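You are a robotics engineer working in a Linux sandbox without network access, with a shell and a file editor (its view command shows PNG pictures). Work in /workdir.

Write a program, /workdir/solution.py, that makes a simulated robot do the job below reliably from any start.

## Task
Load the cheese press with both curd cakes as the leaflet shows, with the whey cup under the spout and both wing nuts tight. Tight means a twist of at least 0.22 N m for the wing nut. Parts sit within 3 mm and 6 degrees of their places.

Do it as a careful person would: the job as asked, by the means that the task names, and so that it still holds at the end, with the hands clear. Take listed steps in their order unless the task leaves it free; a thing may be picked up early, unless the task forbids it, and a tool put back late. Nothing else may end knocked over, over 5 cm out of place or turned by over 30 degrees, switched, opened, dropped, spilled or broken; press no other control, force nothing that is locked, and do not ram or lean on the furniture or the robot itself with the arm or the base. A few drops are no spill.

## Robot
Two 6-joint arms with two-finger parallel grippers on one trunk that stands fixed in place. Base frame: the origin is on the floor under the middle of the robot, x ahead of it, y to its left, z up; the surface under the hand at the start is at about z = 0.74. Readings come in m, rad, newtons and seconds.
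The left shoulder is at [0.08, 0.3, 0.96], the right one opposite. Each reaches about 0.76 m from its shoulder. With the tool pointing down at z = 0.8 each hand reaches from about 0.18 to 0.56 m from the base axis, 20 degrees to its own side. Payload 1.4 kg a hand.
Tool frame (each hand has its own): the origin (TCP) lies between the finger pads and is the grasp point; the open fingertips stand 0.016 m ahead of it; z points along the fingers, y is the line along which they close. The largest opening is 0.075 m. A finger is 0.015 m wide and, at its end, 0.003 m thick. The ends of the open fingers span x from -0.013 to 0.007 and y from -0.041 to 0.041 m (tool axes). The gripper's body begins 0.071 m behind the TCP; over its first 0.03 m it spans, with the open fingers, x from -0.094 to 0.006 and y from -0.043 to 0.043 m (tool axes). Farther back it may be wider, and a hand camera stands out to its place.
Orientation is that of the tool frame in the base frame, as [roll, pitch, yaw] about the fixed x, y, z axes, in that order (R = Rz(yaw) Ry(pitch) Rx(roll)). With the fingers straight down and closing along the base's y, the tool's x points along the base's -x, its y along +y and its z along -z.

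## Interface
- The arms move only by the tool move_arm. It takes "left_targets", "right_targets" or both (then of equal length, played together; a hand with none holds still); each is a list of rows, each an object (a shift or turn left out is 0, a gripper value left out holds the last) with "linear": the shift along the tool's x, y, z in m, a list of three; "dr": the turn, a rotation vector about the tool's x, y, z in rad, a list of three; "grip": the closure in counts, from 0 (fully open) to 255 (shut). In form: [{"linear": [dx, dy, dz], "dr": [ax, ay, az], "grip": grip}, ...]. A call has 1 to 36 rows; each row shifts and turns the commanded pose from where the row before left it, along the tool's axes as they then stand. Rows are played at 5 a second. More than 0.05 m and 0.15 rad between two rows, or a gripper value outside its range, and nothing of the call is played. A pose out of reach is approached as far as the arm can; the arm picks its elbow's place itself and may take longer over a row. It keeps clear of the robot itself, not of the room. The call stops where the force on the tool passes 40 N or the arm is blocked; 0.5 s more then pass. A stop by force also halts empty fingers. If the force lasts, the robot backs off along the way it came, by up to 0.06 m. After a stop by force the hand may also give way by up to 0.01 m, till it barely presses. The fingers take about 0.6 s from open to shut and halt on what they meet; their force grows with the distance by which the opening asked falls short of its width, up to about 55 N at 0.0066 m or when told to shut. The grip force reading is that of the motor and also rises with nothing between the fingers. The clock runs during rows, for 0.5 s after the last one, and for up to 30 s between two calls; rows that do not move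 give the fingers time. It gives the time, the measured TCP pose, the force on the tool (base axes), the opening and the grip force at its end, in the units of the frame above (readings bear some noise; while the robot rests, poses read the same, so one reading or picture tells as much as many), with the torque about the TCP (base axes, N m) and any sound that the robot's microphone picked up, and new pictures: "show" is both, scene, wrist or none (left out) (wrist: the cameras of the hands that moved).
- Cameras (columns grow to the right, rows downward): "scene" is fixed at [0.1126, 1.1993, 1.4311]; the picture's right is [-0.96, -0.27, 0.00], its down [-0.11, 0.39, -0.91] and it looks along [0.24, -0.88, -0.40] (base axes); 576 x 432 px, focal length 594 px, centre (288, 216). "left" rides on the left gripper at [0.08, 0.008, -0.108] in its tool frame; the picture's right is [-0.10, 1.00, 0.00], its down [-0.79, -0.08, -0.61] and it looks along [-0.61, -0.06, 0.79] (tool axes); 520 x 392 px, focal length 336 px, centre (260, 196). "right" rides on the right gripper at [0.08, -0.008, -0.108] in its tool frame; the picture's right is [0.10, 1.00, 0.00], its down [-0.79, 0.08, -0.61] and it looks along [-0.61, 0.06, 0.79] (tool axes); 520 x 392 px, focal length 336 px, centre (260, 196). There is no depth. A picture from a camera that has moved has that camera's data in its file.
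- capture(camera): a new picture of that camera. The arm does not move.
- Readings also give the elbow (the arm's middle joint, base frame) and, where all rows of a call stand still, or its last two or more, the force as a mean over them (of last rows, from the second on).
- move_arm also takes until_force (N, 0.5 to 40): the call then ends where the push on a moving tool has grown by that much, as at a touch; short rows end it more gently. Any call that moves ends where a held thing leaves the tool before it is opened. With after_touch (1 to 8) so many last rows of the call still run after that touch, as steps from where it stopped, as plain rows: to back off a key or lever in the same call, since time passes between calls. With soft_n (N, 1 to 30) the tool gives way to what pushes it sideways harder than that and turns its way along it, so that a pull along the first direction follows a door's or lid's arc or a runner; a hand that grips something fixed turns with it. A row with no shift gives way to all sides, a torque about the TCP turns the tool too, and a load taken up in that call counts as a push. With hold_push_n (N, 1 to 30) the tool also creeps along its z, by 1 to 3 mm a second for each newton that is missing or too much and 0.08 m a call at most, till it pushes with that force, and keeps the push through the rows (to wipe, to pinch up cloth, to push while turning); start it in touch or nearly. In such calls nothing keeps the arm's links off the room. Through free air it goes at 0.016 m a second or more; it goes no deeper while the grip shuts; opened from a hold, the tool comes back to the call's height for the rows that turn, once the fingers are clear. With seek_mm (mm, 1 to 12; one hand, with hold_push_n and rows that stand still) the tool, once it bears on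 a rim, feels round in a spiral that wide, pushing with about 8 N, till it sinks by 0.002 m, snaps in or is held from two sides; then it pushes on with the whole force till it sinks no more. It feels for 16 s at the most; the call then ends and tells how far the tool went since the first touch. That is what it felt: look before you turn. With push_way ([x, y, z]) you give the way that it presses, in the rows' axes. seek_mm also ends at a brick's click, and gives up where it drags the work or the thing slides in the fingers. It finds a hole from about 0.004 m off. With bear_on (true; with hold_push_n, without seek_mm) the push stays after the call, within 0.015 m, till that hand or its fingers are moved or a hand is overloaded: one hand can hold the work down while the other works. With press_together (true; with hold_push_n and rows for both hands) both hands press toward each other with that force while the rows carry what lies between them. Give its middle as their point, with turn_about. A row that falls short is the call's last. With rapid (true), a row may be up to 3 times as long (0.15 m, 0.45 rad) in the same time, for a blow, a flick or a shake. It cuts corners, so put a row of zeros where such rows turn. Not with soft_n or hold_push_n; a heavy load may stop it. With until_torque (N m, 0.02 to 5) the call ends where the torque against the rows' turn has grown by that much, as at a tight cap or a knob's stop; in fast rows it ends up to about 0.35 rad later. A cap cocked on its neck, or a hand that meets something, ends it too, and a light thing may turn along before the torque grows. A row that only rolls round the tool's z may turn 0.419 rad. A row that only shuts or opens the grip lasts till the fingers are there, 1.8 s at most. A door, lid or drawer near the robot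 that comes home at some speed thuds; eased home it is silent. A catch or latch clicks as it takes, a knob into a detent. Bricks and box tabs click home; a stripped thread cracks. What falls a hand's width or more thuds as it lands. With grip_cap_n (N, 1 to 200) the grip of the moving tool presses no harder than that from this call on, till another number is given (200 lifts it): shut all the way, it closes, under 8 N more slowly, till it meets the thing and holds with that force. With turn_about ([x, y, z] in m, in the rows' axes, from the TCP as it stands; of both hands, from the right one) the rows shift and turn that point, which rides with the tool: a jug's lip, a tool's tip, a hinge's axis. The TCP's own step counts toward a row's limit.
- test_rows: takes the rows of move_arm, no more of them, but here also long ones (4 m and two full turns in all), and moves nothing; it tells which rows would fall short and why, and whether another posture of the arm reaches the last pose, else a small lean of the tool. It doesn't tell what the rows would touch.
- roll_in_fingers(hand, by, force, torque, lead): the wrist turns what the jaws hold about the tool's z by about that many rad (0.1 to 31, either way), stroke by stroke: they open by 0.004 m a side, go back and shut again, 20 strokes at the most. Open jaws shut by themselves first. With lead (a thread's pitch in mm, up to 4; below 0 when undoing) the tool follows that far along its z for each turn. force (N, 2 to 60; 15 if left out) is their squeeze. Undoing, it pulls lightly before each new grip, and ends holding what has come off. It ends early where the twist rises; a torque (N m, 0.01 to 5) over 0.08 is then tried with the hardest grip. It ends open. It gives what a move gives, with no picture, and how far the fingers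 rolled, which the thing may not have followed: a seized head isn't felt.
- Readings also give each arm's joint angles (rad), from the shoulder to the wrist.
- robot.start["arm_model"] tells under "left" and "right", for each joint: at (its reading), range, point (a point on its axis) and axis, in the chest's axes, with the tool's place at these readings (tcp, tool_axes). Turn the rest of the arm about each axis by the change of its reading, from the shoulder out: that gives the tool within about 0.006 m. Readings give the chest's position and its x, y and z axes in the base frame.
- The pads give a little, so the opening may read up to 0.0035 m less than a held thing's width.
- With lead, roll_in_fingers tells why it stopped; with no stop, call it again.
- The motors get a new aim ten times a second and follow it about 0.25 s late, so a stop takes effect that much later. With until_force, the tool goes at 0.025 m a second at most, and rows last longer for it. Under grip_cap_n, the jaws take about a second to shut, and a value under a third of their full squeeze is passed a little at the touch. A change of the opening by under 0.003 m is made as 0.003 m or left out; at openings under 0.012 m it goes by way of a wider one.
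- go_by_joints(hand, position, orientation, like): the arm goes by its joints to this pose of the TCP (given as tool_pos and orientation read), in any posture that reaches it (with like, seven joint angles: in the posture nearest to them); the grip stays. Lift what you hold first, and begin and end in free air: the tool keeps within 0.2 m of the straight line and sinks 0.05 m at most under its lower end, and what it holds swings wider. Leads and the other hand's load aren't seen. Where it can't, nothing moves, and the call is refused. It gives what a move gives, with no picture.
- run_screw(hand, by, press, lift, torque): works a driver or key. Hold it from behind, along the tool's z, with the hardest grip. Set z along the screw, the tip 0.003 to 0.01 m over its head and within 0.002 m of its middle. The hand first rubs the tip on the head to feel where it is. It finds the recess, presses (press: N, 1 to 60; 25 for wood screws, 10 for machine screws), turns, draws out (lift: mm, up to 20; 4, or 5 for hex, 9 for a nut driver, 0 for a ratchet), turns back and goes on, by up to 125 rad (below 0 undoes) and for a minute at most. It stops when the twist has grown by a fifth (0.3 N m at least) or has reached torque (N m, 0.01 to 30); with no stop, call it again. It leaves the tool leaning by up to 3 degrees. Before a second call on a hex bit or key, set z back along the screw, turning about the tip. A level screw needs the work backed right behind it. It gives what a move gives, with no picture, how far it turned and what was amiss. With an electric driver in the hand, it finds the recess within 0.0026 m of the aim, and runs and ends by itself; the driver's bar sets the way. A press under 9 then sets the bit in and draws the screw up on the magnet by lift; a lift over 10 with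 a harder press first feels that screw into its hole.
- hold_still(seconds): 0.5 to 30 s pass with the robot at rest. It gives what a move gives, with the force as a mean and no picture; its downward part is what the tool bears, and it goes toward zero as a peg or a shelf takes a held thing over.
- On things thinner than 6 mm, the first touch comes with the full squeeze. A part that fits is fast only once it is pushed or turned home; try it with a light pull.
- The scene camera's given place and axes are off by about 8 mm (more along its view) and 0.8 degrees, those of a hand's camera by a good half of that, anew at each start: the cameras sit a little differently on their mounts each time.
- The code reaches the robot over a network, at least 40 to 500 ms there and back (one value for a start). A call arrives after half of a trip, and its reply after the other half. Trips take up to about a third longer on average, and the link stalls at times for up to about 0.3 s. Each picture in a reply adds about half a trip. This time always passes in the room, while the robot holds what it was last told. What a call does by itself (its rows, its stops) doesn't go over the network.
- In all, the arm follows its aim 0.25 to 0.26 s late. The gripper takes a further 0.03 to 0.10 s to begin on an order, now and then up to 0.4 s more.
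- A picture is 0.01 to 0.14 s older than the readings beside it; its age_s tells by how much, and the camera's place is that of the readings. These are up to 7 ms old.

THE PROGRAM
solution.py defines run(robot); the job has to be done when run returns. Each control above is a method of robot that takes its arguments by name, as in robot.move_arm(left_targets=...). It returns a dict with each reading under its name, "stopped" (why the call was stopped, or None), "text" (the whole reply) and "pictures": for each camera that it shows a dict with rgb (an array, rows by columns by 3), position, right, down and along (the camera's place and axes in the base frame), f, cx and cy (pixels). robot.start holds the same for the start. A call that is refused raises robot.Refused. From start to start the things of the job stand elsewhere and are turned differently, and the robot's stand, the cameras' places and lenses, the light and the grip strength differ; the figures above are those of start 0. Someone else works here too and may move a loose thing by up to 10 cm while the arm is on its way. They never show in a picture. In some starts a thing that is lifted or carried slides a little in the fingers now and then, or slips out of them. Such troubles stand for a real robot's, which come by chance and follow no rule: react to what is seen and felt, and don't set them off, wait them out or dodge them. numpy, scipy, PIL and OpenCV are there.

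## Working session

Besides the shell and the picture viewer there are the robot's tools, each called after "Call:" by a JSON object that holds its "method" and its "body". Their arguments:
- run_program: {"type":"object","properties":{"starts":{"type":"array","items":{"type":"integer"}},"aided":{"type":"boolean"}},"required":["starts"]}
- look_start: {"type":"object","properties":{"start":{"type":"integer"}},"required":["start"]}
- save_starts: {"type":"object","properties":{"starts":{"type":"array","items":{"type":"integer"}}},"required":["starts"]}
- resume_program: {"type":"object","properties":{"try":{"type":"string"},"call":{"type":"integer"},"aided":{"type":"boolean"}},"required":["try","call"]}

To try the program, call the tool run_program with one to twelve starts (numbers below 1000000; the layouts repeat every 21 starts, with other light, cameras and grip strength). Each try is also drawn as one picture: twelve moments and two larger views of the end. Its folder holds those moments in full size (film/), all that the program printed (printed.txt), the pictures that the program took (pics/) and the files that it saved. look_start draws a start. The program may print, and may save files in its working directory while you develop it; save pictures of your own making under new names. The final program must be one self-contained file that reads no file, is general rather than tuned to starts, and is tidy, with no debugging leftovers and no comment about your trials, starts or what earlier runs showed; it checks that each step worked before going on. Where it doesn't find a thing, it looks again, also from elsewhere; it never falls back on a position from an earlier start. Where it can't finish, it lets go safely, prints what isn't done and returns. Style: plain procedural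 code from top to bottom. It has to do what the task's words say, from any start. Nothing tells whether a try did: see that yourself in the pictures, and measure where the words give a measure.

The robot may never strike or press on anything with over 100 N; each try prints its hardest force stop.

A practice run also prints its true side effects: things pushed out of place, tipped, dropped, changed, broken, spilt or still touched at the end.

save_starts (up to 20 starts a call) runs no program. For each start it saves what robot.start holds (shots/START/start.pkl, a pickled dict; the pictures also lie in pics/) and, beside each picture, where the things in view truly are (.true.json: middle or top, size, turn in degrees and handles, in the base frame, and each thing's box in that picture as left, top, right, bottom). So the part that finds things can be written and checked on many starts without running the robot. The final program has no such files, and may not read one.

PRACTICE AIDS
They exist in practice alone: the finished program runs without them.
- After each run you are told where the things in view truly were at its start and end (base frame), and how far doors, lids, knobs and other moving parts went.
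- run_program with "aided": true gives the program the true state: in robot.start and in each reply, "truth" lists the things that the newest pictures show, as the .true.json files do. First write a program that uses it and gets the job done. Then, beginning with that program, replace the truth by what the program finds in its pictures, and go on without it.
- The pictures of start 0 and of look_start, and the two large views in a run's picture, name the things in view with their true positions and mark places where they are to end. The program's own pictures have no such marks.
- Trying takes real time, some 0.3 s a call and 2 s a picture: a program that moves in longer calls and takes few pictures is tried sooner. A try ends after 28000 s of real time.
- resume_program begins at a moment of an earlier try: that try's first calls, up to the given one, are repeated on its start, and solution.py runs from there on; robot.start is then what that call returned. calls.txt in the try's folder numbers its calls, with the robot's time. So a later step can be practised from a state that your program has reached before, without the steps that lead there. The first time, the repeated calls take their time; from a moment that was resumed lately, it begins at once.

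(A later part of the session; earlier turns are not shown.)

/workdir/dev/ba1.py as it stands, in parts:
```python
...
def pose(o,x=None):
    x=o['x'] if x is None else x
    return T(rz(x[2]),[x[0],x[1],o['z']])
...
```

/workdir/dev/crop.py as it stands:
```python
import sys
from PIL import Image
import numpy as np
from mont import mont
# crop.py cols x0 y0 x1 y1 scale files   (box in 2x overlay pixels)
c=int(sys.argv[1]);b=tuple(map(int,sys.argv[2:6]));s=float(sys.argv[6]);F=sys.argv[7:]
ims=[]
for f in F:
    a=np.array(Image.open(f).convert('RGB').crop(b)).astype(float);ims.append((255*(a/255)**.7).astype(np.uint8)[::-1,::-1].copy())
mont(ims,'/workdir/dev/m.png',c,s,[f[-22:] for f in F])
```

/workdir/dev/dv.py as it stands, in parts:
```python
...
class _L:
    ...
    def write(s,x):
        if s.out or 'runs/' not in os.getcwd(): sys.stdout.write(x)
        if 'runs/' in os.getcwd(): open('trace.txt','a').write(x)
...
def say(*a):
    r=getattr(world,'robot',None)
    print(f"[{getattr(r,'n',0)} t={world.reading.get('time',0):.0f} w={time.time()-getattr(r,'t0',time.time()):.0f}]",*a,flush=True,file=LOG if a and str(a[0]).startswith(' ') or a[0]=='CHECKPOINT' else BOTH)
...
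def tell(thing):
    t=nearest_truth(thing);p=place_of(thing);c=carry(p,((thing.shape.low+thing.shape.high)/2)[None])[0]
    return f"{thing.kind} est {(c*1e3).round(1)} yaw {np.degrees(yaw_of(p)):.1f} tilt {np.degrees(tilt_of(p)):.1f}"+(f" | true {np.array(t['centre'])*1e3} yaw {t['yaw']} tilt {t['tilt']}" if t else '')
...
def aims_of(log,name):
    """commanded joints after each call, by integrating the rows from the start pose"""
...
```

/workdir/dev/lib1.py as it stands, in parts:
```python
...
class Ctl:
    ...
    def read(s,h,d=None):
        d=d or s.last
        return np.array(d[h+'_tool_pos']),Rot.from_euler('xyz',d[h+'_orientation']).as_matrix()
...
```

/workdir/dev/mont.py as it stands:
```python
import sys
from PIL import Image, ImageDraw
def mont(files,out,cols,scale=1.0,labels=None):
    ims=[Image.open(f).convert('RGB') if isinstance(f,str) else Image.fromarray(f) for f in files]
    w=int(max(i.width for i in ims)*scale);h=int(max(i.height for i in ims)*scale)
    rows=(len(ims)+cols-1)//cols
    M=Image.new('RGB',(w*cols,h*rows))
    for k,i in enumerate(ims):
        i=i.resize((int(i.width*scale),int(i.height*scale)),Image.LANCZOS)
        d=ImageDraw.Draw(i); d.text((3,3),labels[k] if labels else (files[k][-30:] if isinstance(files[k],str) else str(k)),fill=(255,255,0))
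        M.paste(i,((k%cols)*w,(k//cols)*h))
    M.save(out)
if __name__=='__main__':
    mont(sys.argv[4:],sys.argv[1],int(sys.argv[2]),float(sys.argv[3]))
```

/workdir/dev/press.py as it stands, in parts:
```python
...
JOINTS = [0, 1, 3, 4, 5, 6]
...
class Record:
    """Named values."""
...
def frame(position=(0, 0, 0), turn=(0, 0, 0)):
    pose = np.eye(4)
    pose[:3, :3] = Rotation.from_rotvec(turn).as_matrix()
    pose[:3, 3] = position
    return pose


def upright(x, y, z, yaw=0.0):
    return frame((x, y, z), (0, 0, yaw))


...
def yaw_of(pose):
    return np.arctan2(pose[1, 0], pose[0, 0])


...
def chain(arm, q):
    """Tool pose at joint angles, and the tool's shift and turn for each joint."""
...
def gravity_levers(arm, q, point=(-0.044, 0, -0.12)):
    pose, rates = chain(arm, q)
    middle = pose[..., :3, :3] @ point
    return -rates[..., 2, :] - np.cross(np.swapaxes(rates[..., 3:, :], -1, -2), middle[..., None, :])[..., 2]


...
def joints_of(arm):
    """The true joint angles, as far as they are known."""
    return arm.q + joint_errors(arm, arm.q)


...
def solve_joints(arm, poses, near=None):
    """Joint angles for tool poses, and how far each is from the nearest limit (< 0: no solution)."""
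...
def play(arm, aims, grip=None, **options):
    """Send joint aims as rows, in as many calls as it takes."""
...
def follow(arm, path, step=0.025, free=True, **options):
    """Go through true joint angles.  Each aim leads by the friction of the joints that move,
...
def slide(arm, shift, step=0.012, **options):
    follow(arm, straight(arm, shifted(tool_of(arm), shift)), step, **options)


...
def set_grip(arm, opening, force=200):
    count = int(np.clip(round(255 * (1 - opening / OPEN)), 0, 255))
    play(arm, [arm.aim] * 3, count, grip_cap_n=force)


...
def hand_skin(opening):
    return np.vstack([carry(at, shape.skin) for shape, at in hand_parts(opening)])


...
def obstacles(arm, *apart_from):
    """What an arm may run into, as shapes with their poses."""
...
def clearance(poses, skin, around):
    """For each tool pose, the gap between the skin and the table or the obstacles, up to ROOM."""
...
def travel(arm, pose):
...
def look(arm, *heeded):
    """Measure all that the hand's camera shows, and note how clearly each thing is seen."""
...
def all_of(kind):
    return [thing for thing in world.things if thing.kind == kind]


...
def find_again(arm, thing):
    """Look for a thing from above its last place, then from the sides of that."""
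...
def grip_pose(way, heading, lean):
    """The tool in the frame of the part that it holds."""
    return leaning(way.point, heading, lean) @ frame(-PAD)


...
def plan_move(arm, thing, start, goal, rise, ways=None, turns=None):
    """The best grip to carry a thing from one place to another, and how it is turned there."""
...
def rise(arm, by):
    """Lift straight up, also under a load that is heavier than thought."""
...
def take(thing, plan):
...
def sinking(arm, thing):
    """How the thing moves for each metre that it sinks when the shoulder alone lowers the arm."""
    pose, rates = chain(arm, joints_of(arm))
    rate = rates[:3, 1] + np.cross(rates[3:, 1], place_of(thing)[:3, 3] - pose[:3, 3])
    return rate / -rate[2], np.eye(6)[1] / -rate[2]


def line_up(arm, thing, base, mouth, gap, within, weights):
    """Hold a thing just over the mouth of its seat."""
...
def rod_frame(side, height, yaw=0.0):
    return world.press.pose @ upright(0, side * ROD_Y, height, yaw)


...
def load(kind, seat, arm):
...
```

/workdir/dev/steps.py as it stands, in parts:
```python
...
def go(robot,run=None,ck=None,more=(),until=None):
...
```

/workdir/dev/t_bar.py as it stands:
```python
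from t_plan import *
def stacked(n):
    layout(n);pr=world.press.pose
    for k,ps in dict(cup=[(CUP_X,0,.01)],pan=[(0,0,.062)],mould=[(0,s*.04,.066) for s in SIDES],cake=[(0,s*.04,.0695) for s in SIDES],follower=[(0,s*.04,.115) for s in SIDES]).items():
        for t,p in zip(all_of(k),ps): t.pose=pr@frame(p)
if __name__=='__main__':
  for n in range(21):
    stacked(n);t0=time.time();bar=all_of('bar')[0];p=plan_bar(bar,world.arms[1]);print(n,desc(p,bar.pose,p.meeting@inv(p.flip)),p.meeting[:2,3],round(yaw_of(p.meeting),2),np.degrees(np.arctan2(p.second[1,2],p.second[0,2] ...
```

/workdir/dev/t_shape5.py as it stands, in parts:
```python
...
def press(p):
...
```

```bash
cd /workdir/runs/018_start3; cut -c1-230 trace.txt; ls ov
```

```text
[287 t=520 w=0] plan 3.9004495853922294 [ 0.41 -0.13  1.  ] 1.2
[288 t=521 w=1]  grip (0.052000000000000005,) -> 0.0517 0.0
[290 t=524 w=4]  look r pre0.93 bar1.00 nut0.66
[292 t=526 w=7]  look r bar0.98
[294 t=530 w=9]  look r bar0.86
[296 t=533 w=11]  settle True 2 calls [-0.1  0.5 -0.1] [ 1. -2. -6.]
[297 t=534 w=12]  grip (0, 200) -> 0.0313 54.7
[299 t=537 w=15]  look r bar0.79 bar est [ 537.8 -384.   774.4] yaw -1.9 tilt 0.2 | true [ 543. -384.  775.] yaw -2.0 tilt 0
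[301 t=542 w=21]  look r pre0.00 mou0.83 mou0.83 fol0.00 bar0.82 bar est [ 412.4 -130.4 1009.8] yaw 68.4 tilt 0.2 | true [ 418. -131. 1009.] yaw 68.0 tilt 0
[302 t=544 w=23]  grip (0.041999999999999996,) -> 0.0419 0.0
[304 t=550 w=29]  look l pre0.92 boa0.00 mou0.80 fol0.00 bar0.87 pan0.76 nut0.67 bar est [ 412.5 -130.3 1010. ] yaw 68.5 tilt 0.3 | true [ 418. -131. 1009.] yaw 68.0 tilt 0
[305 t=553 w=31]  settle True 1 calls [ 0.4  0.7 -2.5] [ 5.  3. -1.]
[307 t=555 w=35]  look r pre0.00 mou0.93 mou0.87 fol0.00 bar0.81 bar est [ 412.5 -130.3 1010. ] yaw 68.6 tilt 0.3 | true [ 418. -131. 1009.] yaw 68.0 tilt 0
[308 t=555 w=36]  LOOSEN bar
[308 t=555 w=36]  look l pre0.91 mou0.97 fol0.77 bar0.92 bar est [ 412.  -133.4 1009.8] yaw 67.9 tilt 0.2 | true [ 418. -131. 1009.] yaw 68.0 tilt 0
[309 t=558 w=38]  settle True 1 calls [-0.3  0.4  0.1] [ 4. 10. 10.]
[310 t=559 w=39]  grip (0, 200) -> 0.0154 54.6
[311 t=560 w=40]  grip (0.075,) -> 0.075 0.1
[313 t=563 w=44]  look r pre0.67 mou0.71 mou0.65 fol0.80 fol0.87 bar0.97 bar est [ 412.2 -132.4 1009.2] yaw 68.3 tilt 0.1 | true [ 418. -131. 1009.] yaw 68.0 tilt 0
[314 t=563 w=45]  look l pre0.92 mou1.00 fol0.96 bar0.95 bar est [ 412.  -132.8 1009.7] yaw 68.2 tilt 0.1 | true [ 418. -131. 1009.] yaw 68.0 tilt 0
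[314 t=563 w=45] CHECKPOINT passed
[318 t=576 w=59]  look r pre0.77 mou0.67 mou0.91 fol0.85 bar0.75 cup0.00 bar est [531.8  -1.4 977.4] yaw 90.4 tilt 1.6 | true [538.   0. 976.] yaw 90.0 tilt 2
[319 t=576 w=60]  look l pre0.87 mou0.84 mou0.69 fol0.79 fol0.00 bar0.74 bar est [531.8  -1.1 977.1] yaw 90.4 tilt 1.6 | true [538.   0. 976.] yaw 90.0 tilt 2
[319 t=576 w=60]  settle False 0 calls [-1.2  0.2 14.3] [8. 5. 5.]
[323 t=583 w=67]  settle True 4 calls [-0.1 -0.2  0.7] [ -3. -20.   7.]
[324 t=583 w=68]  look r pre0.77 mou0.84 fol0.82 bar0.78 bar est [532.8  -1.5 964.3] yaw 90.4 tilt 2.4 | true [539.   0. 964.] yaw 90.0 tilt 2
[325 t=583 w=69]  look l pre0.81 mou0.75 mou0.75 fol0.00 bar0.81 pan0.90 bar est [532.7  -1.7 964.4] yaw 90.4 tilt 2.5 | true [539.   0. 964.] yaw 90.0 tilt 2
[325 t=583 w=70]  settle True 0 calls [-0.2 -0.4  0.5] [ -3. -20.   6.]
[327 t=586 w=73]  look r pre0.85 mou0.86 fol0.84 bar0.79 cup0.00 bar est [532.3  -2.5 956.9] yaw 90.3 tilt 1.6 | true [539.   0. 956.] yaw 90.0 tilt 2
[328 t=586 w=74]  look l pre0.86 mou0.72 fol0.00 bar0.78 pan1.00 bar est [532.5  -2.1 956.7] yaw 90.4 tilt 1.6 | true [539.   0. 956.] yaw 90.0 tilt 2
[328 t=586 w=74]  near -0.0034822921629418524 0.001612987869455712
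[328 t=586 w=74]  settle False 0 calls [ 0.5 -0.6 -0.4] [ 10. -10.   5.]
[331 t=592 w=79]  settle True 3 calls [ 0.  -1.3 -1.2] [ 3. -4.  1.]
[332 t=592 w=80]  look r pre0.83 mou0.70 mou0.77 fol0.69 bar0.83 bar est [532.5  -2.6 955.5] yaw 90.2 tilt 1.9 | true [538.  -1. 954.] yaw 90.0 tilt 2
[333 t=592 w=81]  look l pre0.81 mou0.81 fol0.00 bar0.74 pan1.00 bar est [532.6  -2.3 955.4] yaw 90.2 tilt 1.9 | true [538.  -1. 954.] yaw 90.0 tilt 2
[333 t=592 w=81]  settle True 0 calls [ 0.4 -0.9 -1. ] [ 2. -5.  3.]
[335 t=595 w=85]  look r pre0.87 mou0.78 mou0.83 fol0.76 bar0.90 bar est [531.8  -2.4 950.7] yaw 90.0 tilt 0.4 | true [538.  -1. 950.] yaw 90.0 tilt 1
[336 t=595 w=86]  look l pre0.88 mou0.84 fol0.00 bar0.73 pan0.98 bar est [531.8  -2.5 950.8] yaw 89.9 tilt 0.4 | true [538.  -1. 950.] yaw 90.0 tilt 1
[336 t=595 w=86]  far -0.006129094647945504 -0.007589291604863518
[338 t=599 w=91]  look r pre0.83 mou0.80 mou0.91 fol0.93 bar0.88 bar est [532.4  -1.9 918.1] yaw 90.1 tilt 0.4 | true [538.  -1. 917.] yaw 90.0 tilt 1
[339 t=599 w=92]  look l pre0.81 mou0.88 bar0.81 pan0.79 bar est [532.3  -2.2 918.2] yaw 90.1 tilt 0.5 | true [538.  -1. 917.] yaw 90.0 tilt 1
[339 t=599 w=92]  down -0.04010229085540215 -0.038710379925533694
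[340 t=602 w=94]  grip (0.026000000000000002,) -> 0.0254 0.0
[342 t=604 w=96]  look r pre0.83 mou0.95 mou0.86 fol0.98 bar0.85 cup0.66
[343 t=604 w=97]  look l pre0.77 mou0.87 bar0.76 pan0.72
[343 t=604 w=97] DONE bar est [531.7  -2.3 917.8] yaw 90.0 tilt 0.8 | true [537.  -1. 917.] yaw 90.0 tilt 0
[343 t=604 w=97] CHECKPOINT bar
[345 t=616 w=104] CHECKPOINT restb
0290_r.jpg
0292_r.jpg
0294_r.jpg
0299_r.jpg
0301_r.jpg
0304_l.jpg
0307_r.jpg
0308_l.jpg
0313_r.jpg
0314_l.jpg
0318_r.jpg
0319_l.jpg
0324_r.jpg
0325_l.jpg
0327_r.jpg
0328_l.jpg
0332_r.jpg
0333_l.jpg
0335_r.jpg
0336_l.jpg
0338_r.jpg
0339_l.jpg
0342_r.jpg
0343_l.jpg
```

View /workdir/runs/018_start3/film.png

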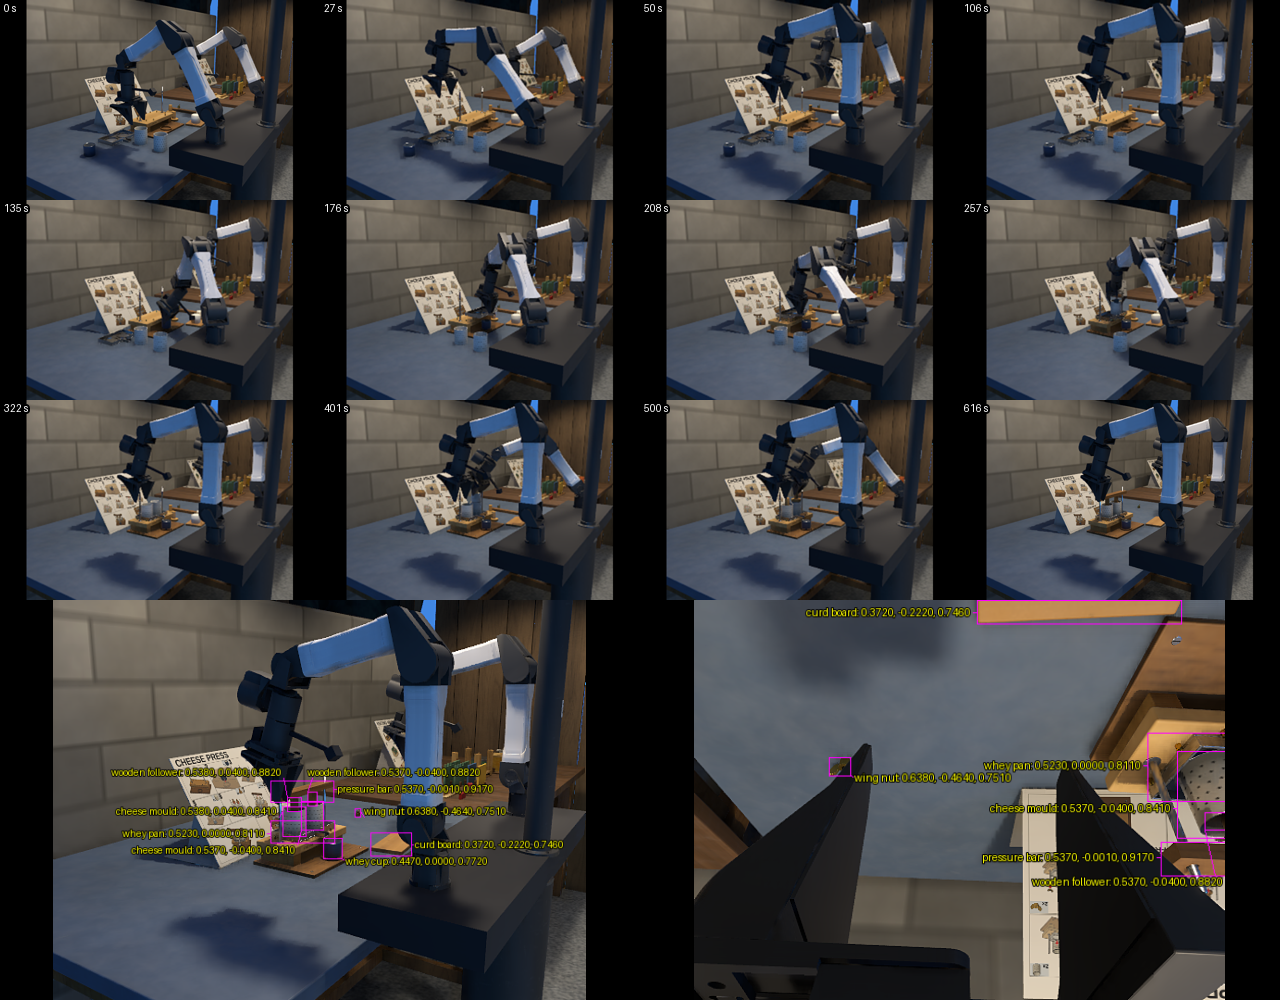

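```bash
cd /workdir/runs/018_start3/ov; python3 /workdir/dev/crop.py 2 0 0 1040 784 0.75 0324_r.jpg 0325_l.jpg 0307_r.jpg 0342_r.jpg
```

```text
(no output)
```

View /workdir/dev/m.png

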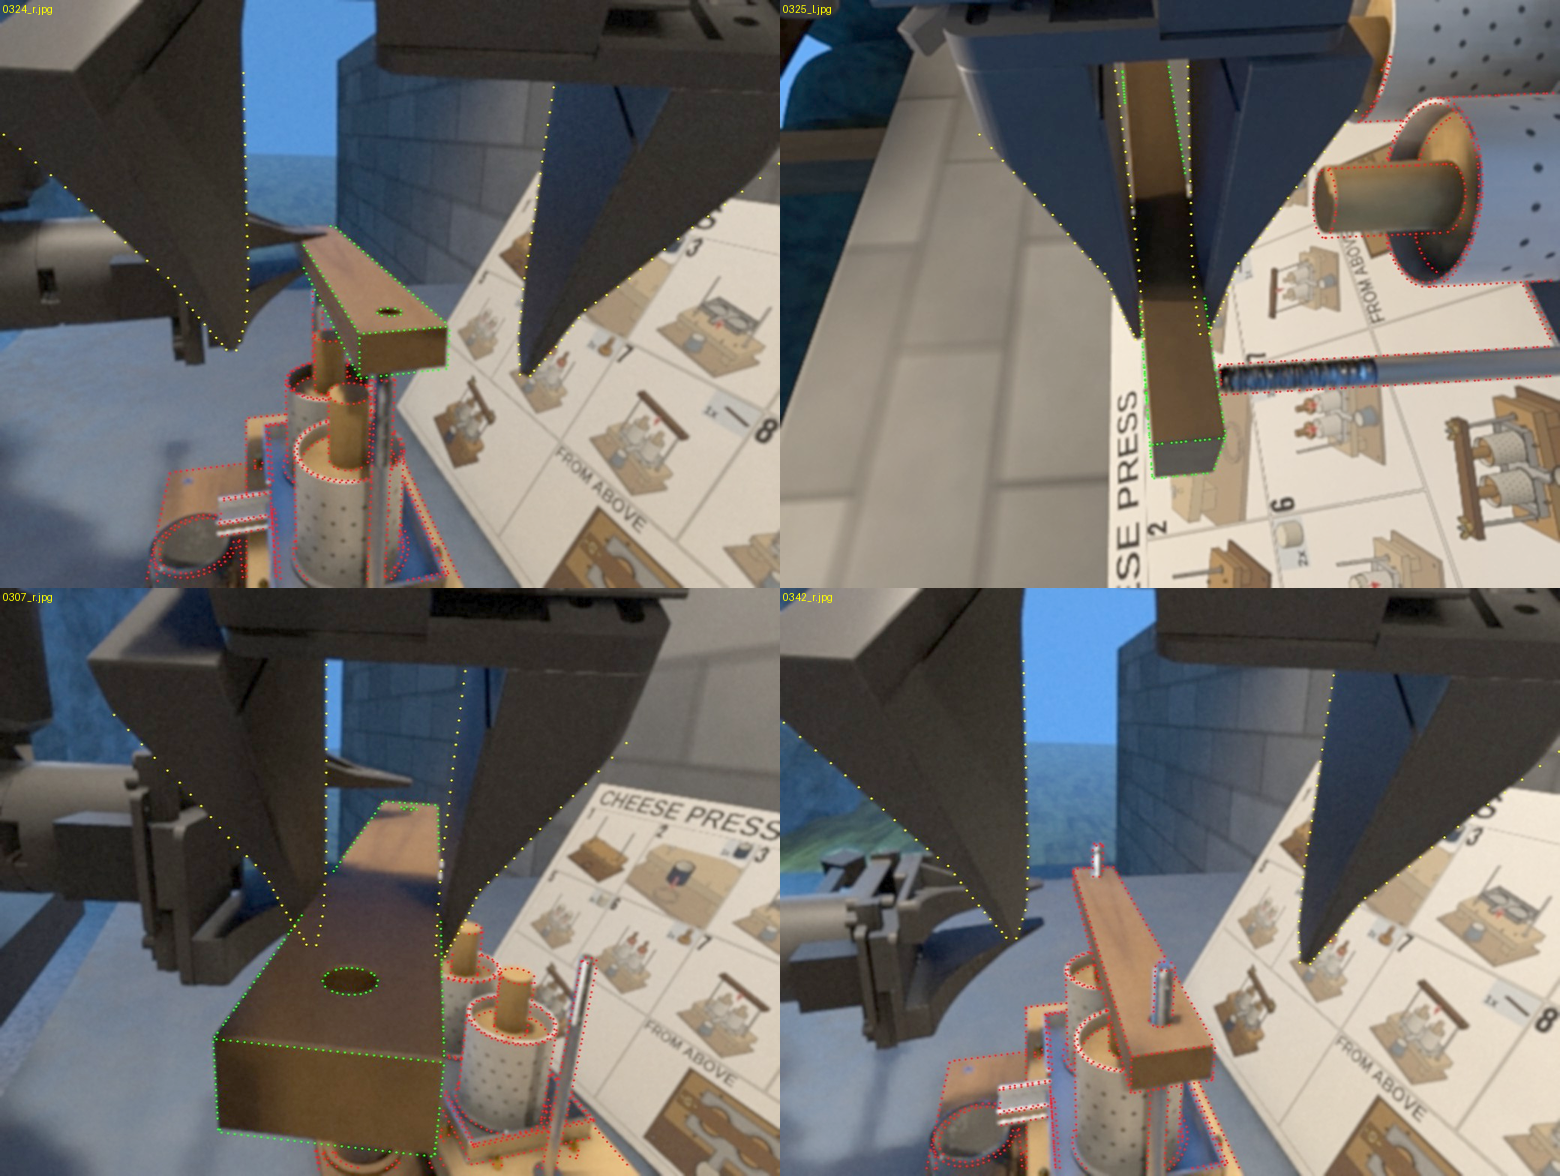

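```bash
cd /workdir/dev; cat > t1.py <<'E'
from t_bar import *
for n in(0,2,14):
  stacked(n);all_of('bar')[0].pose=world.press.pose@upright(0,0,BAR_REST,np.pi/2)
  for arm in world.arms:
    if n!=2 and arm.side>0: continue
    for z in(.21,.185):
      out=[]
      for lean in(25,30,35,40,45,50,60,70,80,90):
        H=np.arange(-130,131,3)
        P_=np.array([rod_frame(arm.side,z)@grip_pose(HOLDS['nut'][0],np.radians(h),np.radians(lean)) for h in H])
        room=solve_joints(arm,P_)[1];c=clearance(P_,hand_skin(.03),[o for o in obstacles(arm) if o[0] is not PRESS])
        ok=H[(room>0)&(c>.001)]
        out.append(f'{lean}:{ok.min()}..{ok.max()}({len(ok)*3})' if len(ok) else f'{lean}:-')
      print(n,arm.name[0],z,' '.join(out))
E
python3 t1.py
```

```text
0 r 0.21 25:-16..62(81) 30:-31..77(111) 35:-37..83(123) 40:-43..89(135) 45:-46..89(138) 50:-46..92(141) 60:-49..95(147) 70:-49..95(147) 80:-49..92(144) 90:-40..86(129)
0 r 0.185 25:-31..77(111) 30:-40..86(129) 35:-43..89(135) 40:-46..92(141) 45:-49..95(147) 50:-49..95(147) 60:-49..95(147) 70:-49..95(147) 80:-49..95(147) 90:-40..86(129)
2 l 0.21 25:-73..38(114) 30:-79..44(126) 35:-85..50(138) 40:-88..53(144) 45:-88..53(144) 50:-88..53(144) 60:-91..56(150) 70:-91..56(150) 80:-88..53(144) 90:-79..44(126)
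2 l 0.185 25:-82..47(132) 30:-88..53(144) 35:-91..56(150) 40:-91..56(150) 45:-91..56(150) 50:-91..56(150) 60:-91..56(150) 70:-91..56(150) 80:-88..53(144) 90:-79..44(126)
2 r 0.21 25:- 30:-10..65(78) 35:-22..77(102) 40:-28..83(114) 45:-34..89(126) 50:-37..92(132) 60:-40..95(138) 70:-43..98(144) 80:-43..98(144) 90:-37..92(132)
2 r 0.185 25:-1..56(60) 30:-19..77(99) 35:-28..83(114) 40:-34..89(126) 45:-37..92(132) 50:-40..95(138) 60:-43..98(144) 70:-43..98(144) 80:-43..98(144) 90:-37..92(132)
14 r 0.21 25:- 30:- 35:-10..53(66) 40:-22..65(90) 45:-31..71(105) 50:-34..77(114) 60:-43..83(129) 70:-46..86(135) 80:-49..89(141) 90:-43..86(132)
14 r 0.185 25:- 30:2..41(42) 35:-19..62(84) 40:-28..71(102) 45:-34..77(114) 50:-40..80(123) 60:-43..86(132) 70:-46..89(138) 80:-49..89(141) 90:-43..86(132)
```

```bash
cd /workdir/dev; cat > t_kp.py <<'E'
from dv import *
for run in('017_start0','017_start3'):
  log=pickle.load(open(f'/workdir/runs/{run}/log.pkl','rb'))
  for name in('left','right'):
    arm,aims=aims_of(log,name);X=[];Y=[];G=[];Q=[]
    for (m,kw,r),a in zip(log,aims):
        if name+'_targets' not in kw: continue
        q=np.array(r[name+'_joint angles'])[JOINTS];J=chain(arm,q)[1]
        Y.append(J.T@np.r_[r[name+'_contact_force'],r[name+'_wrist_torque']]);X.append(a-q);G.append(gravity_levers(arm,q));Q.append(q)
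    X,Y,G,Q=map(np.array,(X,Y,G,Q));out=[]
    for j in range(6):
        A=np.c_[X[:,j],np.ones(len(X)),G[:,j]];c=np.linalg.lstsq(A,Y[:,j],rcond=None)[0]
        out.append('%.1f,%.2f,%.2f(%.3f)'%(*c,np.std(A@c-Y[:,j])))
    print(run,name,len(X),' | '.join(out))
print(log[70][2].keys());print(log[69][2]['text'][:900])
E
python3 t_kp.py
```

```text
017_start0 left 111 4.7,-0.02,0.00(0.228) | -41.1,-0.15,0.59(0.489) | -23.7,0.50,-1.60(0.559) | -7.8,0.07,0.05(0.413) | -1.0,0.00,0.79(0.093) | 0.6,-0.01,385.75(0.049)
017_start0 right 108 13.3,0.01,0.00(0.249) | -18.9,-0.35,1.43(0.360) | -43.2,-0.57,2.67(0.437) | -1.1,-0.06,2.90(0.349) | -0.7,0.00,1.82(0.087) | -1.6,-0.00,-1303.06(0.045)
017_start3 left 101 -7.1,0.00,0.00(0.240) | -65.0,-0.57,1.43(0.566) | -48.4,0.11,-1.51(0.546) | -4.6,0.26,-3.01(0.423) | -3.6,-0.01,1.85(0.089) | -1.3,-0.01,9145.20(0.049)
017_start3 right 88 -9.0,-0.02,0.00(0.268) | -11.0,-0.60,2.11(0.394) | -43.6,-0.48,1.48(0.405) | 6.0,-0.10,3.88(0.318) | -3.9,0.00,1.67(0.085) | -1.4,-0.00,205.01(0.038)
dict_keys(['stopped', 'text', 'time', 'left_tool_pos', 'left_orientation', 'left_contact_force', 'left_mean force', 'left_wrist_torque', 'left_grip_width', 'left_grasp_force', 'left_joint angles', 'left_elbow', 'right_tool_pos', 'right_orientation', 'right_contact_force', 'right_mean force', 'right_wrist_torque', 'right_grip_width', 'right_grasp_force', 'right_joint angles', 'right_elbow', "left joints allow a turn about the tool's z of", 'chest position', 'chest axes', 'truth', 'pictures'])
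taken
```

```bash
cd /workdir/dev; ls ../runs/*/log.pkl | head -20; sed -i "s/for run in('017_start0','017_start3')/for run in sys.argv[1:]/; s/^print(log.*//" t_kp.py; python3 t_kp.py 009_start1 010_start1 010_start2 011_start0 2>&1 | tail -9
```

```text
../runs/003_start8/log.pkl
../runs/004_start0/log.pkl
../runs/007_start0/log.pkl
../runs/010_start1/log.pkl
../runs/010_start14/log.pkl
../runs/010_start2/log.pkl
../runs/011_start0/log.pkl
../runs/011_start1/log.pkl
../runs/012_start0/log.pkl
../runs/012_start1/log.pkl
../runs/012_start3/log.pkl
../runs/013_start0/log.pkl
../runs/013_start1/log.pkl
../runs/014_start1/log.pkl
../runs/015_start1/log.pkl
../runs/016_start1/log.pkl
../runs/017_start0/log.pkl
../runs/017_start14/log.pkl
../runs/017_start2/log.pkl
../runs/017_start3/log.pkl
Traceback (most recent call last):
  File "/workdir/dev/t_kp.py", line 3, in <module>
    log=pickle.load(open(f'/workdir/runs/{run}/log.pkl','rb'))
                    ~~~~^^^^^^^^^^^^^^^^^^^^^^^^^^^^^^^^^^^^^
FileNotFoundError: [Errno 2] No such file or directory: '/workdir/runs/009_start1/log.pkl'
```

```bash
cd /workdir/dev; python3 t_kp.py 004_start0 007_start0 010_start1 011_start0 2>&1 | tail -9; python3 - <<'E'
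import pickle
log=pickle.load(open('/workdir/runs/017_start3/log.pkl','rb'));print(log[70][2]['text'][:1500])
E
```

```text
Traceback (most recent call last):
  File "/workdir/dev/t_kp.py", line 5, in <module>
    arm,aims=aims_of(log,name);X=[];Y=[];G=[];Q=[]
             ~~~~~~~^^^^^^^^^^
  File "/workdir/dev/dv.py", line 93, in aims_of
    init(log[0][2]);arm=world.arms[name=='right'];arm.stand=np.eye(4);pose=chain(arm,arm.q)[0];q=arm.q;out=[q]
         ~~~^^^
KeyError: 0
time: 144.5
left_tool_pos: [0.4128, -0.009, 0.8316]
left_orientation: [-3.101, 0.731, -3.115]
left_contact_force: [0.4, -0.4, 0.6]
left_mean force: [0.06, -0.09, -0.37]
left_wrist_torque: [0.0, 0.01, -0.01]
left_grip_width: 0.0437
left_grasp_force: 0.1
left_joint angles: [0.838, 0.555, 0.0, 1.831, 0.199, 2.073, 0.703]
left_elbow: [0.166, 0.182, 1.184]
right_tool_pos: [0.3652, -0.3148, 0.9799]
right_orientation: [3.133, 0.293, 3.093]
right_contact_force: [0.8, -0.2, 0.9]
right_mean force: [-0.08, -0.11, 0.04]
right_wrist_torque: [0.04, 0.03, 0.02]
right_grip_width: 0.075
right_grasp_force: 0.1
right_joint angles: [-0.052, 0.023, 0.0, 1.794, 1.031, 1.562, -0.003]
right_elbow: [0.0862, -0.3008, 1.2239]
left joints allow a turn about the tool's z of: [2.793, -1.222]
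chest position: [-0.0001, 0.0, 0.9601]
chest axes: [[1.0, 0.0, 0.0], [0.0, 1.0, 0.0], [0.0, 0.0, 1.0]]
```

```bash
cd /workdir/dev; python3 t_kp.py 010_start1 010_start2 011_start0 2>&1 | tail -9
```

```text
010_start1 left 35 -7.3,0.10,0.00(0.241) | -5.3,0.02,-0.26(0.273) | -0.4,-0.04,-0.25(0.379) | -7.9,-0.02,-1.25(0.215) | 7.5,-0.03,6.64(0.096) | -3.0,-0.01,983.30(0.045)
010_start1 right 52 -14.2,-0.05,0.00(0.248) | -9.5,-0.20,0.82(0.249) | -5.6,1.38,-4.39(0.319) | -2.3,0.03,1.30(0.179) | -0.4,0.01,-4.18(0.106) | -5.2,-0.01,26.39(0.040)
010_start2 left 29 -11.5,-0.01,0.00(0.240) | 27.3,-0.06,0.54(0.228) | -19.9,-1.64,5.83(0.311) | -0.0,-0.07,1.14(0.178) | 1.8,0.01,1.08(0.103) | -4.9,-0.00,-646.40(0.030)
010_start2 right 58 8.7,0.05,0.00(0.229) | -2.9,0.00,0.21(0.303) | -60.4,-0.29,0.73(0.364) | 12.9,-0.13,3.51(0.300) | 2.9,-0.01,4.54(0.085) | 2.4,0.01,292.34(0.038)
011_start0 left 15 11.5,-0.04,0.00(0.162) | 6.6,0.11,0.02(0.355) | -18.8,-0.78,3.04(0.414) | -4.9,-0.02,0.41(0.273) | -13.8,0.02,-1.61(0.077) | 0.8,0.02,-604.74(0.023)
011_start0 right 12 -9.2,0.12,0.00(0.159) | 24.8,-1.32,4.19(0.355) | -37.8,1.99,-7.29(0.392) | -20.1,0.38,-14.45(0.353) | 13.2,-0.05,13.78(0.057) | -5.3,-0.00,9518.88(0.035)
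```

```bash
cd /workdir/dev; cat > ex1.py <<'E'
from steps import *
def F(arm):
    r=world.reading;return f"F {np.array(r.get(arm.name+'_mean force') or r[arm.name+'_contact_force'])} T {np.array(r[arm.name+'_wrist_torque'])}"
def kp():
    arm=world.arms[1];rng=np.random.default_rng(0);X=[];Y=[];a0=arm.aim
    for k in range(10):
        play(arm,[a0+rng.choice([-1,1],6)*np.array([6,20,14,20,18,13])/1e3]*8);r=world.reading
        Y.append(chain(arm,arm.q)[1].T@np.r_[r['right_mean force'],r['right_wrist_torque']]);X.append(arm.aim-arm.q)
    X,Y=np.array(X),np.array(Y);say('kp',[np.polyfit(X[:,j],Y[:,j],1).round(2) for j in range(6)]);play(arm,[a0]*3)
def turn_nut():
    arm=world.arms[1];nut=min(all_of('nut'),key=lambda t:t.pose[0,3]);spot=upright(.48,-.33,TABLE,0)
    plan=plan_move(arm,nut,nut.pose,spot,.03,turns=(0,np.pi));say('plan',plan.cost,plan.way.width)
    P.take(nut,plan);P.put(nut,plan,Record(base=None,pose=spot,mouth=.004,until=-.002,within=.003,front=0));return nut
def hub():
    arm=world.arms[1];nut=min(all_of('nut'),key=lambda t:norm(t.pose[:2,3]-(.48,-.33)));way=HOLDS['nut'][0]
    h=0 if abs(yaw_of(nut.pose))<1 else np.pi
    P.take(nut,Record(arm=arm,way=way,grip=grip_pose(way,h,np.radians(42))));world.h=h;return nut
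def align():
    arm=world.arms[1];nut=arm.held;at=lambda z,y=75:rod_frame(-1,ROD_TOP+z,np.radians(y)+world.h)
    travel(arm,at(.015)@inv(nut.pose))
    line_up(arm,nut,world.press,lambda:at(0),.0025,.0004,LEVEL);say(tell(nut),F(arm))
def screw():
    arm=world.arms[1];nut=arm.held;at=lambda z,y=75:rod_frame(-1,ROD_TOP+z,np.radians(y)+world.h)
    say('rod',rod_frame(-1,ROD_TOP)[:3,3]*1e3)
    for d in(.003,.003,.006):
        follow(arm,[joints_of(arm)+sinking(arm,nut)[1]*d],.004,free=False);P.look(arm,nut);say(tell(nut),F(arm))
    for y in range(75,-40,-22):
        follow(arm,solve_joints(arm,[at(-.012,a)@inv(nut.pose) for a in(y-7,y-15,y-22)],joints_of(arm))[0],.012,free=False);P.look(arm,nut);say(tell(nut),F(arm))
    slide(arm,.015*UP,free=False);P.look(arm,nut);say(tell(nut),F(arm))
MORE=[('kp',kp),('turned',turn_nut),('hub',hub),('align',align),('screw',screw)]
E
cat > ../solution.py <<'E'
import sys; sys.path.insert(0,'/workdir/dev')
from ex1 import *
def run(robot): go(robot,'018_start3','restb',MORE)
E
```

```text
(no output)
```

Call:
{"method": "resume_program", "body": {"try": "018_start3", "call": 345, "aided": true}}

```text
start 3: the program ran to its end; ended at 646 s after 16 calls; force stops 0; side effects: none; picture: runs/019_start3/film.png
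truly, at the start (base frame, m): whey pan middle [0.557, 0.231, 0.749], turned -91.0 degrees; cheese mould middle [0.333, 0.226, 0.775], turned -74.0 degrees; curd cake middle [0.367, -0.18, 0.774], turned -84.0 degrees; wooden follower middle [0.509, -0.181, 0.767], turned -89.0 degrees; cheese mould middle [0.449, 0.21, 0.775], turned -91.0 degrees; curd cake middle [0.377, -0.263, 0.774], turned -84.0 degrees; wooden follower middle [0.614, -0.313, 0.767], turned -98.0 degrees; pressure bar middle [0.543, -0.384, 0.748], turned -2.0 degrees; whey cup middle [0.54, 0.435, 0.762], turned -80.0 degrees; wing nut middle [0.389, -0.479, 0.751], turned -80.0 degrees; wing nut middle [0.638, -0.464, 0.751], turned -77.0 degrees; curd board middle [0.372, -0.222, 0.746], turned -84.0 degrees
truly, at the end (base frame, m): whey pan middle [0.523, 0.0, 0.811], turned -91.0 degrees; cheese mould middle [0.538, 0.04, 0.841], turned -5.0 degrees; wooden follower middle [0.537, -0.04, 0.882], turned -140.0 degrees; cheese mould middle [0.537, -0.04, 0.841], turned -82.0 degrees; wooden follower middle [0.538, 0.04, 0.882], turned -48.0 degrees; pressure bar middle [0.537, -0.001, 0.917], turned 90.0 degrees; whey cup middle [0.447, 0.0, 0.772], turned -66.0 degrees; wing nut middle [0.331, -0.408, 0.751], turned -80.0 degrees; wing nut middle [0.638, -0.464, 0.751], turned -77.0 degrees; curd board middle [0.372, -0.222, 0.746], turned -84.0 degrees
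[355 t=638 w=14] kp [array([-11.2 ,  -0.04]), array([-12.89,   0.12]), array([-25.09,   0.19]), array([2.07, 0.11]), array([-1.88, -0.03]), array([-3., -0.])]
[356 t=639 w=15] plan 1.5012689406973467 0.044
[361 t=646 w=22] FAILED Trouble('the nut is not where it was') ['turn_nut:13', 'take:1241', 'sight:1207']
```

```bash
cd /workdir/dev; cat > t1.py <<'E'
from dv import *
log=pickle.load(open('/workdir/runs/019_start3/log.pkl','rb'));d=pickle.load(open('/workdir/runs/018_start3/ck_restb.pkl','rb'));arm=d['arms'][1]
pose=chain(arm,arm.aim)[0];a=arm.aim
for m,kw,r in log[1:12]:
    for row in kw.get('right_targets',[]):
        pose=pose@frame(row.get('linear',(0,0,0)),row.get('dr',(0,0,0)));a=solve_joints(arm,pose,a)[0][0]
    q=np.array(r['right_joint angles'])[JOINTS]
    print((a-q)*1e3,(q-arm.q)*1e3,r.get('right_mean force'),r['right_contact_force'],r['right_wrist_torque'],chain(arm,q)[1].T@np.r_[r['right_mean force'],r['right_wrist_torque']])
E
python3 t1.py
```

```text
[ -3.29  16.81  12.35 -21.64 -17.69 -14.24] [ 2.  0.  2.  0. -3. -2.] [-0.12, -0.02, 1.17] [0.6, 0.3, 1.7] [0.0, 0.07, -0.02] [-0.03 -0.27 -0.24  0.06  0.01  0.02]
[ -9.29 -21.2  -13.64  16.36  13.31   7.76] [-4. -2.  0.  2.  2.  2.] [0.22, 0.31, -1.25] [-0.7, -0.2, -1.7] [-0.01, -0.05, 0.05] [ 0.15  0.31  0.26 -0.06 -0.06 -0.04]
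[-3.29 16.8  14.35 16.36 13.31  5.76] [2. 0. 0. 2. 2. 4.] [-0.52, 0.13, 0.47] [-0.2, -0.3, 0.9] [0.01, -0.03, 0.04] [ 0.07 -0.18 -0.04  0.08 -0.04 -0.03]
[ -1.29  13.81 -13.65  16.37  13.31 -16.24] [0. 3. 0. 2. 2. 0.] [-2.34, 0.24, -1.39] [-1.0, -0.1, -2.0] [0.04, -0.1, -0.03] [ 0.01  0.24  0.86  0.52 -0.06  0.05]
[ -9.29  13.81  14.35 -21.63  11.31   7.76] [-4.  3.  0.  0.  4.  2.] [0.11, 0.17, 1.31] [0.8, 0.0, 0.6] [0.03, 0.05, 0.03] [ 0.08 -0.32 -0.35 -0.02 -0.07 -0.01]
[ -3.29 -24.2  -11.65  14.36 -19.69   5.76] [ 2.  1. -2.  4. -1.  4.] [-0.12, -0.08, -1.82] [-0.6, 0.6, -2.5] [-0.03, -0.05, -0.02] [-0.05  0.47  0.5   0.04  0.05  0.01]
[ -9.29 -24.19 -11.66 -23.63 -17.69 -16.24] [-4.  1. -2.  2. -3.  0.] [0.02, 0.43, -1.54] [-0.1, 0.0, -1.8] [-0.02, 0.04, -0.05] [ 0.08  0.48  0.48  0.09 -0.03  0.06]
[ -9.29 -19.19 -10.65  14.37  11.31   5.76] [-4. -4. -3.  4.  4.  4.] [0.92, -0.01, -1.25] [1.2, -1.1, -1.2] [0.03, -0.05, 0.04] [ 0.05  0.34  0.1  -0.23 -0.05 -0.03]
[ -9.29  15.8   16.35 -23.64 -19.69   5.76] [-4.  1. -2.  2. -1.  4.] [-0.44, -0.06, 0.72] [-0.1, 0.1, 1.8] [0.0, 0.05, 0.02] [-0.   -0.17 -0.05  0.13  0.01 -0.02]
[ -3.29  15.81 -10.65  14.37  11.31   5.76] [ 2.  1. -3.  4.  4.  4.] [-2.18, -0.21, -1.19] [-2.1, -1.0, -0.8] [0.05, -0.06, 0.05] [-0.04  0.22  0.8   0.51 -0.02 -0.04]
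[-5.29 -4.19  3.35 -3.63 -2.69 -7.24] [-2.  1. -3.  2.  0.  4.] [-0.11, -0.07, 0.0] [-0.3, 0.3, 0.0] [0.0, 0.04, 0.02] [-0.    0.04  0.07  0.07  0.01 -0.02]
```

```bash
cd /workdir/dev; python3 - <<'E'
s=open('ex1.py').read()
s=s.replace("""    plan=plan_move(arm,nut,nut.pose,spot,.03,turns=(0,np.pi));say('plan',plan.cost,plan.way.width)
    P.take(nut,plan);P.put""","""    for k in range(3):
        plan=plan_move(arm,nut,nut.pose,spot,.03,turns=(0,np.pi));say('plan',plan.cost,plan.way.width)
        try: P.take(nut,plan);break
        except Trouble as e: say('again',e);set_grip(arm,OPEN);rise(arm,.04);find_again(arm,nut)
    P.put""").replace("('kp',kp),","")
open('ex1.py','w').write(s)
E
```

```text
(no output)
```

Call:
{"method": "resume_program", "body": {"try": "018_start3", "call": 345, "aided": true}}

```text
start 3: the program ran to its end; ended at 747 s after 82 calls; force stops 1, the hardest at 46 N; side effects: press nut is still touched; picture: runs/020_start3/film.png
truly, at the start (base frame, m): whey pan middle [0.557, 0.231, 0.749], turned -91.0 degrees; cheese mould middle [0.333, 0.226, 0.775], turned -74.0 degrees; curd cake middle [0.367, -0.18, 0.774], turned -84.0 degrees; wooden follower middle [0.509, -0.181, 0.767], turned -89.0 degrees; cheese mould middle [0.449, 0.21, 0.775], turned -91.0 degrees; curd cake middle [0.377, -0.263, 0.774], turned -84.0 degrees; wooden follower middle [0.614, -0.313, 0.767], turned -98.0 degrees; pressure bar middle [0.543, -0.384, 0.748], turned -2.0 degrees; whey cup middle [0.54, 0.435, 0.762], turned -80.0 degrees; wing nut middle [0.389, -0.479, 0.751], turned -80.0 degrees; wing nut middle [0.638, -0.464, 0.751], turned -77.0 degrees; curd board middle [0.372, -0.222, 0.746], turned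 -84.0 degrees
truly, at the end (base frame, m): whey pan middle [0.523, 0.0, 0.811], turned -91.0 degrees; cheese mould middle [0.538, 0.04, 0.841], turned -5.0 degrees; wooden follower middle [0.537, -0.04, 0.882], turned -140.0 degrees; cheese mould middle [0.537, -0.04, 0.841], turned -82.0 degrees; wooden follower middle [0.538, 0.04, 0.882], turned -48.0 degrees; pressure bar middle [0.537, -0.001, 0.917], turned 90.0 degrees; whey cup middle [0.447, 0.0, 0.772], turned -66.0 degrees; wing nut middle [0.538, -0.1, 0.943], turned 139.0 degrees; wing nut middle [0.638, -0.464, 0.751], turned -77.0 degrees; press leaflet middle [0.753, 0.007, 0.873], turned -86.0 degrees; curd board middle [0.372, -0.222, 0.746], turned -84.0 degrees
[345 t=616 w=0] plan 1.5012689406973467 0.044
[350 t=623 w=9] again the nut is not where it was
[354 t=630 w=16] plan 2.125202856484906 0.044
[375 t=665 w=55] DONE nut est [ 484.2 -330.1  750.9] yaw 179.8 tilt 0.8 | true [ 489. -329.  751.] yaw 180.0 tilt 0
[388 t=687 w=75] DONE nut est [ 486.6 -330.   777.8] yaw -179.8 tilt 1.3 | true [ 489. -329.  777.] yaw 180.0 tilt 0
[410 t=720 w=119] nut est [ 532.5 -101.6  963.4] yaw -100.4 tilt 0.9 | true [ 538. -102.  963.] yaw -101.0 tilt 1 F [ 0.1 -0.5 -0.3] T [0. 0. 0.]
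[410 t=720 w=119] rod [ 532.51 -101.67  949.69]
[412 t=722 w=122] nut est [ 532.  -100.7  962.9] yaw -100.4 tilt 0.9 | true [ 538. -102.  962.] yaw -101.0 tilt 0 F [1.9 0.9 0.6] T [-0.05 -0.03 -0.01]
[414 t=724 w=125] nut est [ 532.3 -101.7  962.8] yaw -100.5 tilt 0.8 | true [ 538. -102.  962.] yaw -101.0 tilt 0 F [1.3 0.1 0.1] T [-0.02  0.02 -0.01]
[416 t=726 w=128] nut est [ 532.3 -101.9  960.4] yaw -100.5 tilt 0.6 | true [ 538. -102.  960.] yaw -101.0 tilt 0 F [-4.2 -1.2 -2. ] T [ 0.02 -0.03  0.01]
[418 t=730 w=134] nut est [ 533.1 -100.3  949. ] yaw -126.6 tilt 0.4 | true [ 538. -101.  948.] yaw -127.0 tilt 0 F [-0.6  0.3 -1.8] T [ 0.03 -0.02 -0.01]
[420 t=733 w=139] nut est [ 533.5 -101.2  949.2] yaw -148.7 tilt 0.2 | true [ 538. -101.  948.] yaw -149.0 tilt 0 F [ 1.2  1.2 -1.1] T [ 0.    0.   -0.01]
[422 t=737 w=144] nut est [ 533.6 -101.   949.5] yaw -170.9 tilt 0.1 | true [ 537. -100.  949.] yaw -171.0 tilt 0 F [-2.1 -1.3 -0.8] T [ 0.03 -0.03  0.01]
[424 t=741 w=149] nut est [ 533.3 -101.5  949.7] yaw 167.1 tilt 0.4 | true [ 537. -100.  949.] yaw 167.0 tilt 0 F [-1.7 -1.3 -0.4] T [ 0.01 -0.03  0.02]
[426 t=744 w=153] nut est [ 532.6 -102.1  949.5] yaw 145.0 tilt 0.2 | true [ 537. -100.  949.] yaw 145.0 tilt 0 F [-1.7 -0.9 -1.1] T [ 0.   -0.02  0.  ]
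[427 t=747 w=157] FAILED Trouble('the right arm was stopped: stopped in row 11 (right hand): the force on the tool passed its limit at 46 N (the readings are from after the stop); the commanded pose is now the measured one') ['screw:31', 'follow:872', 'play:826']
```

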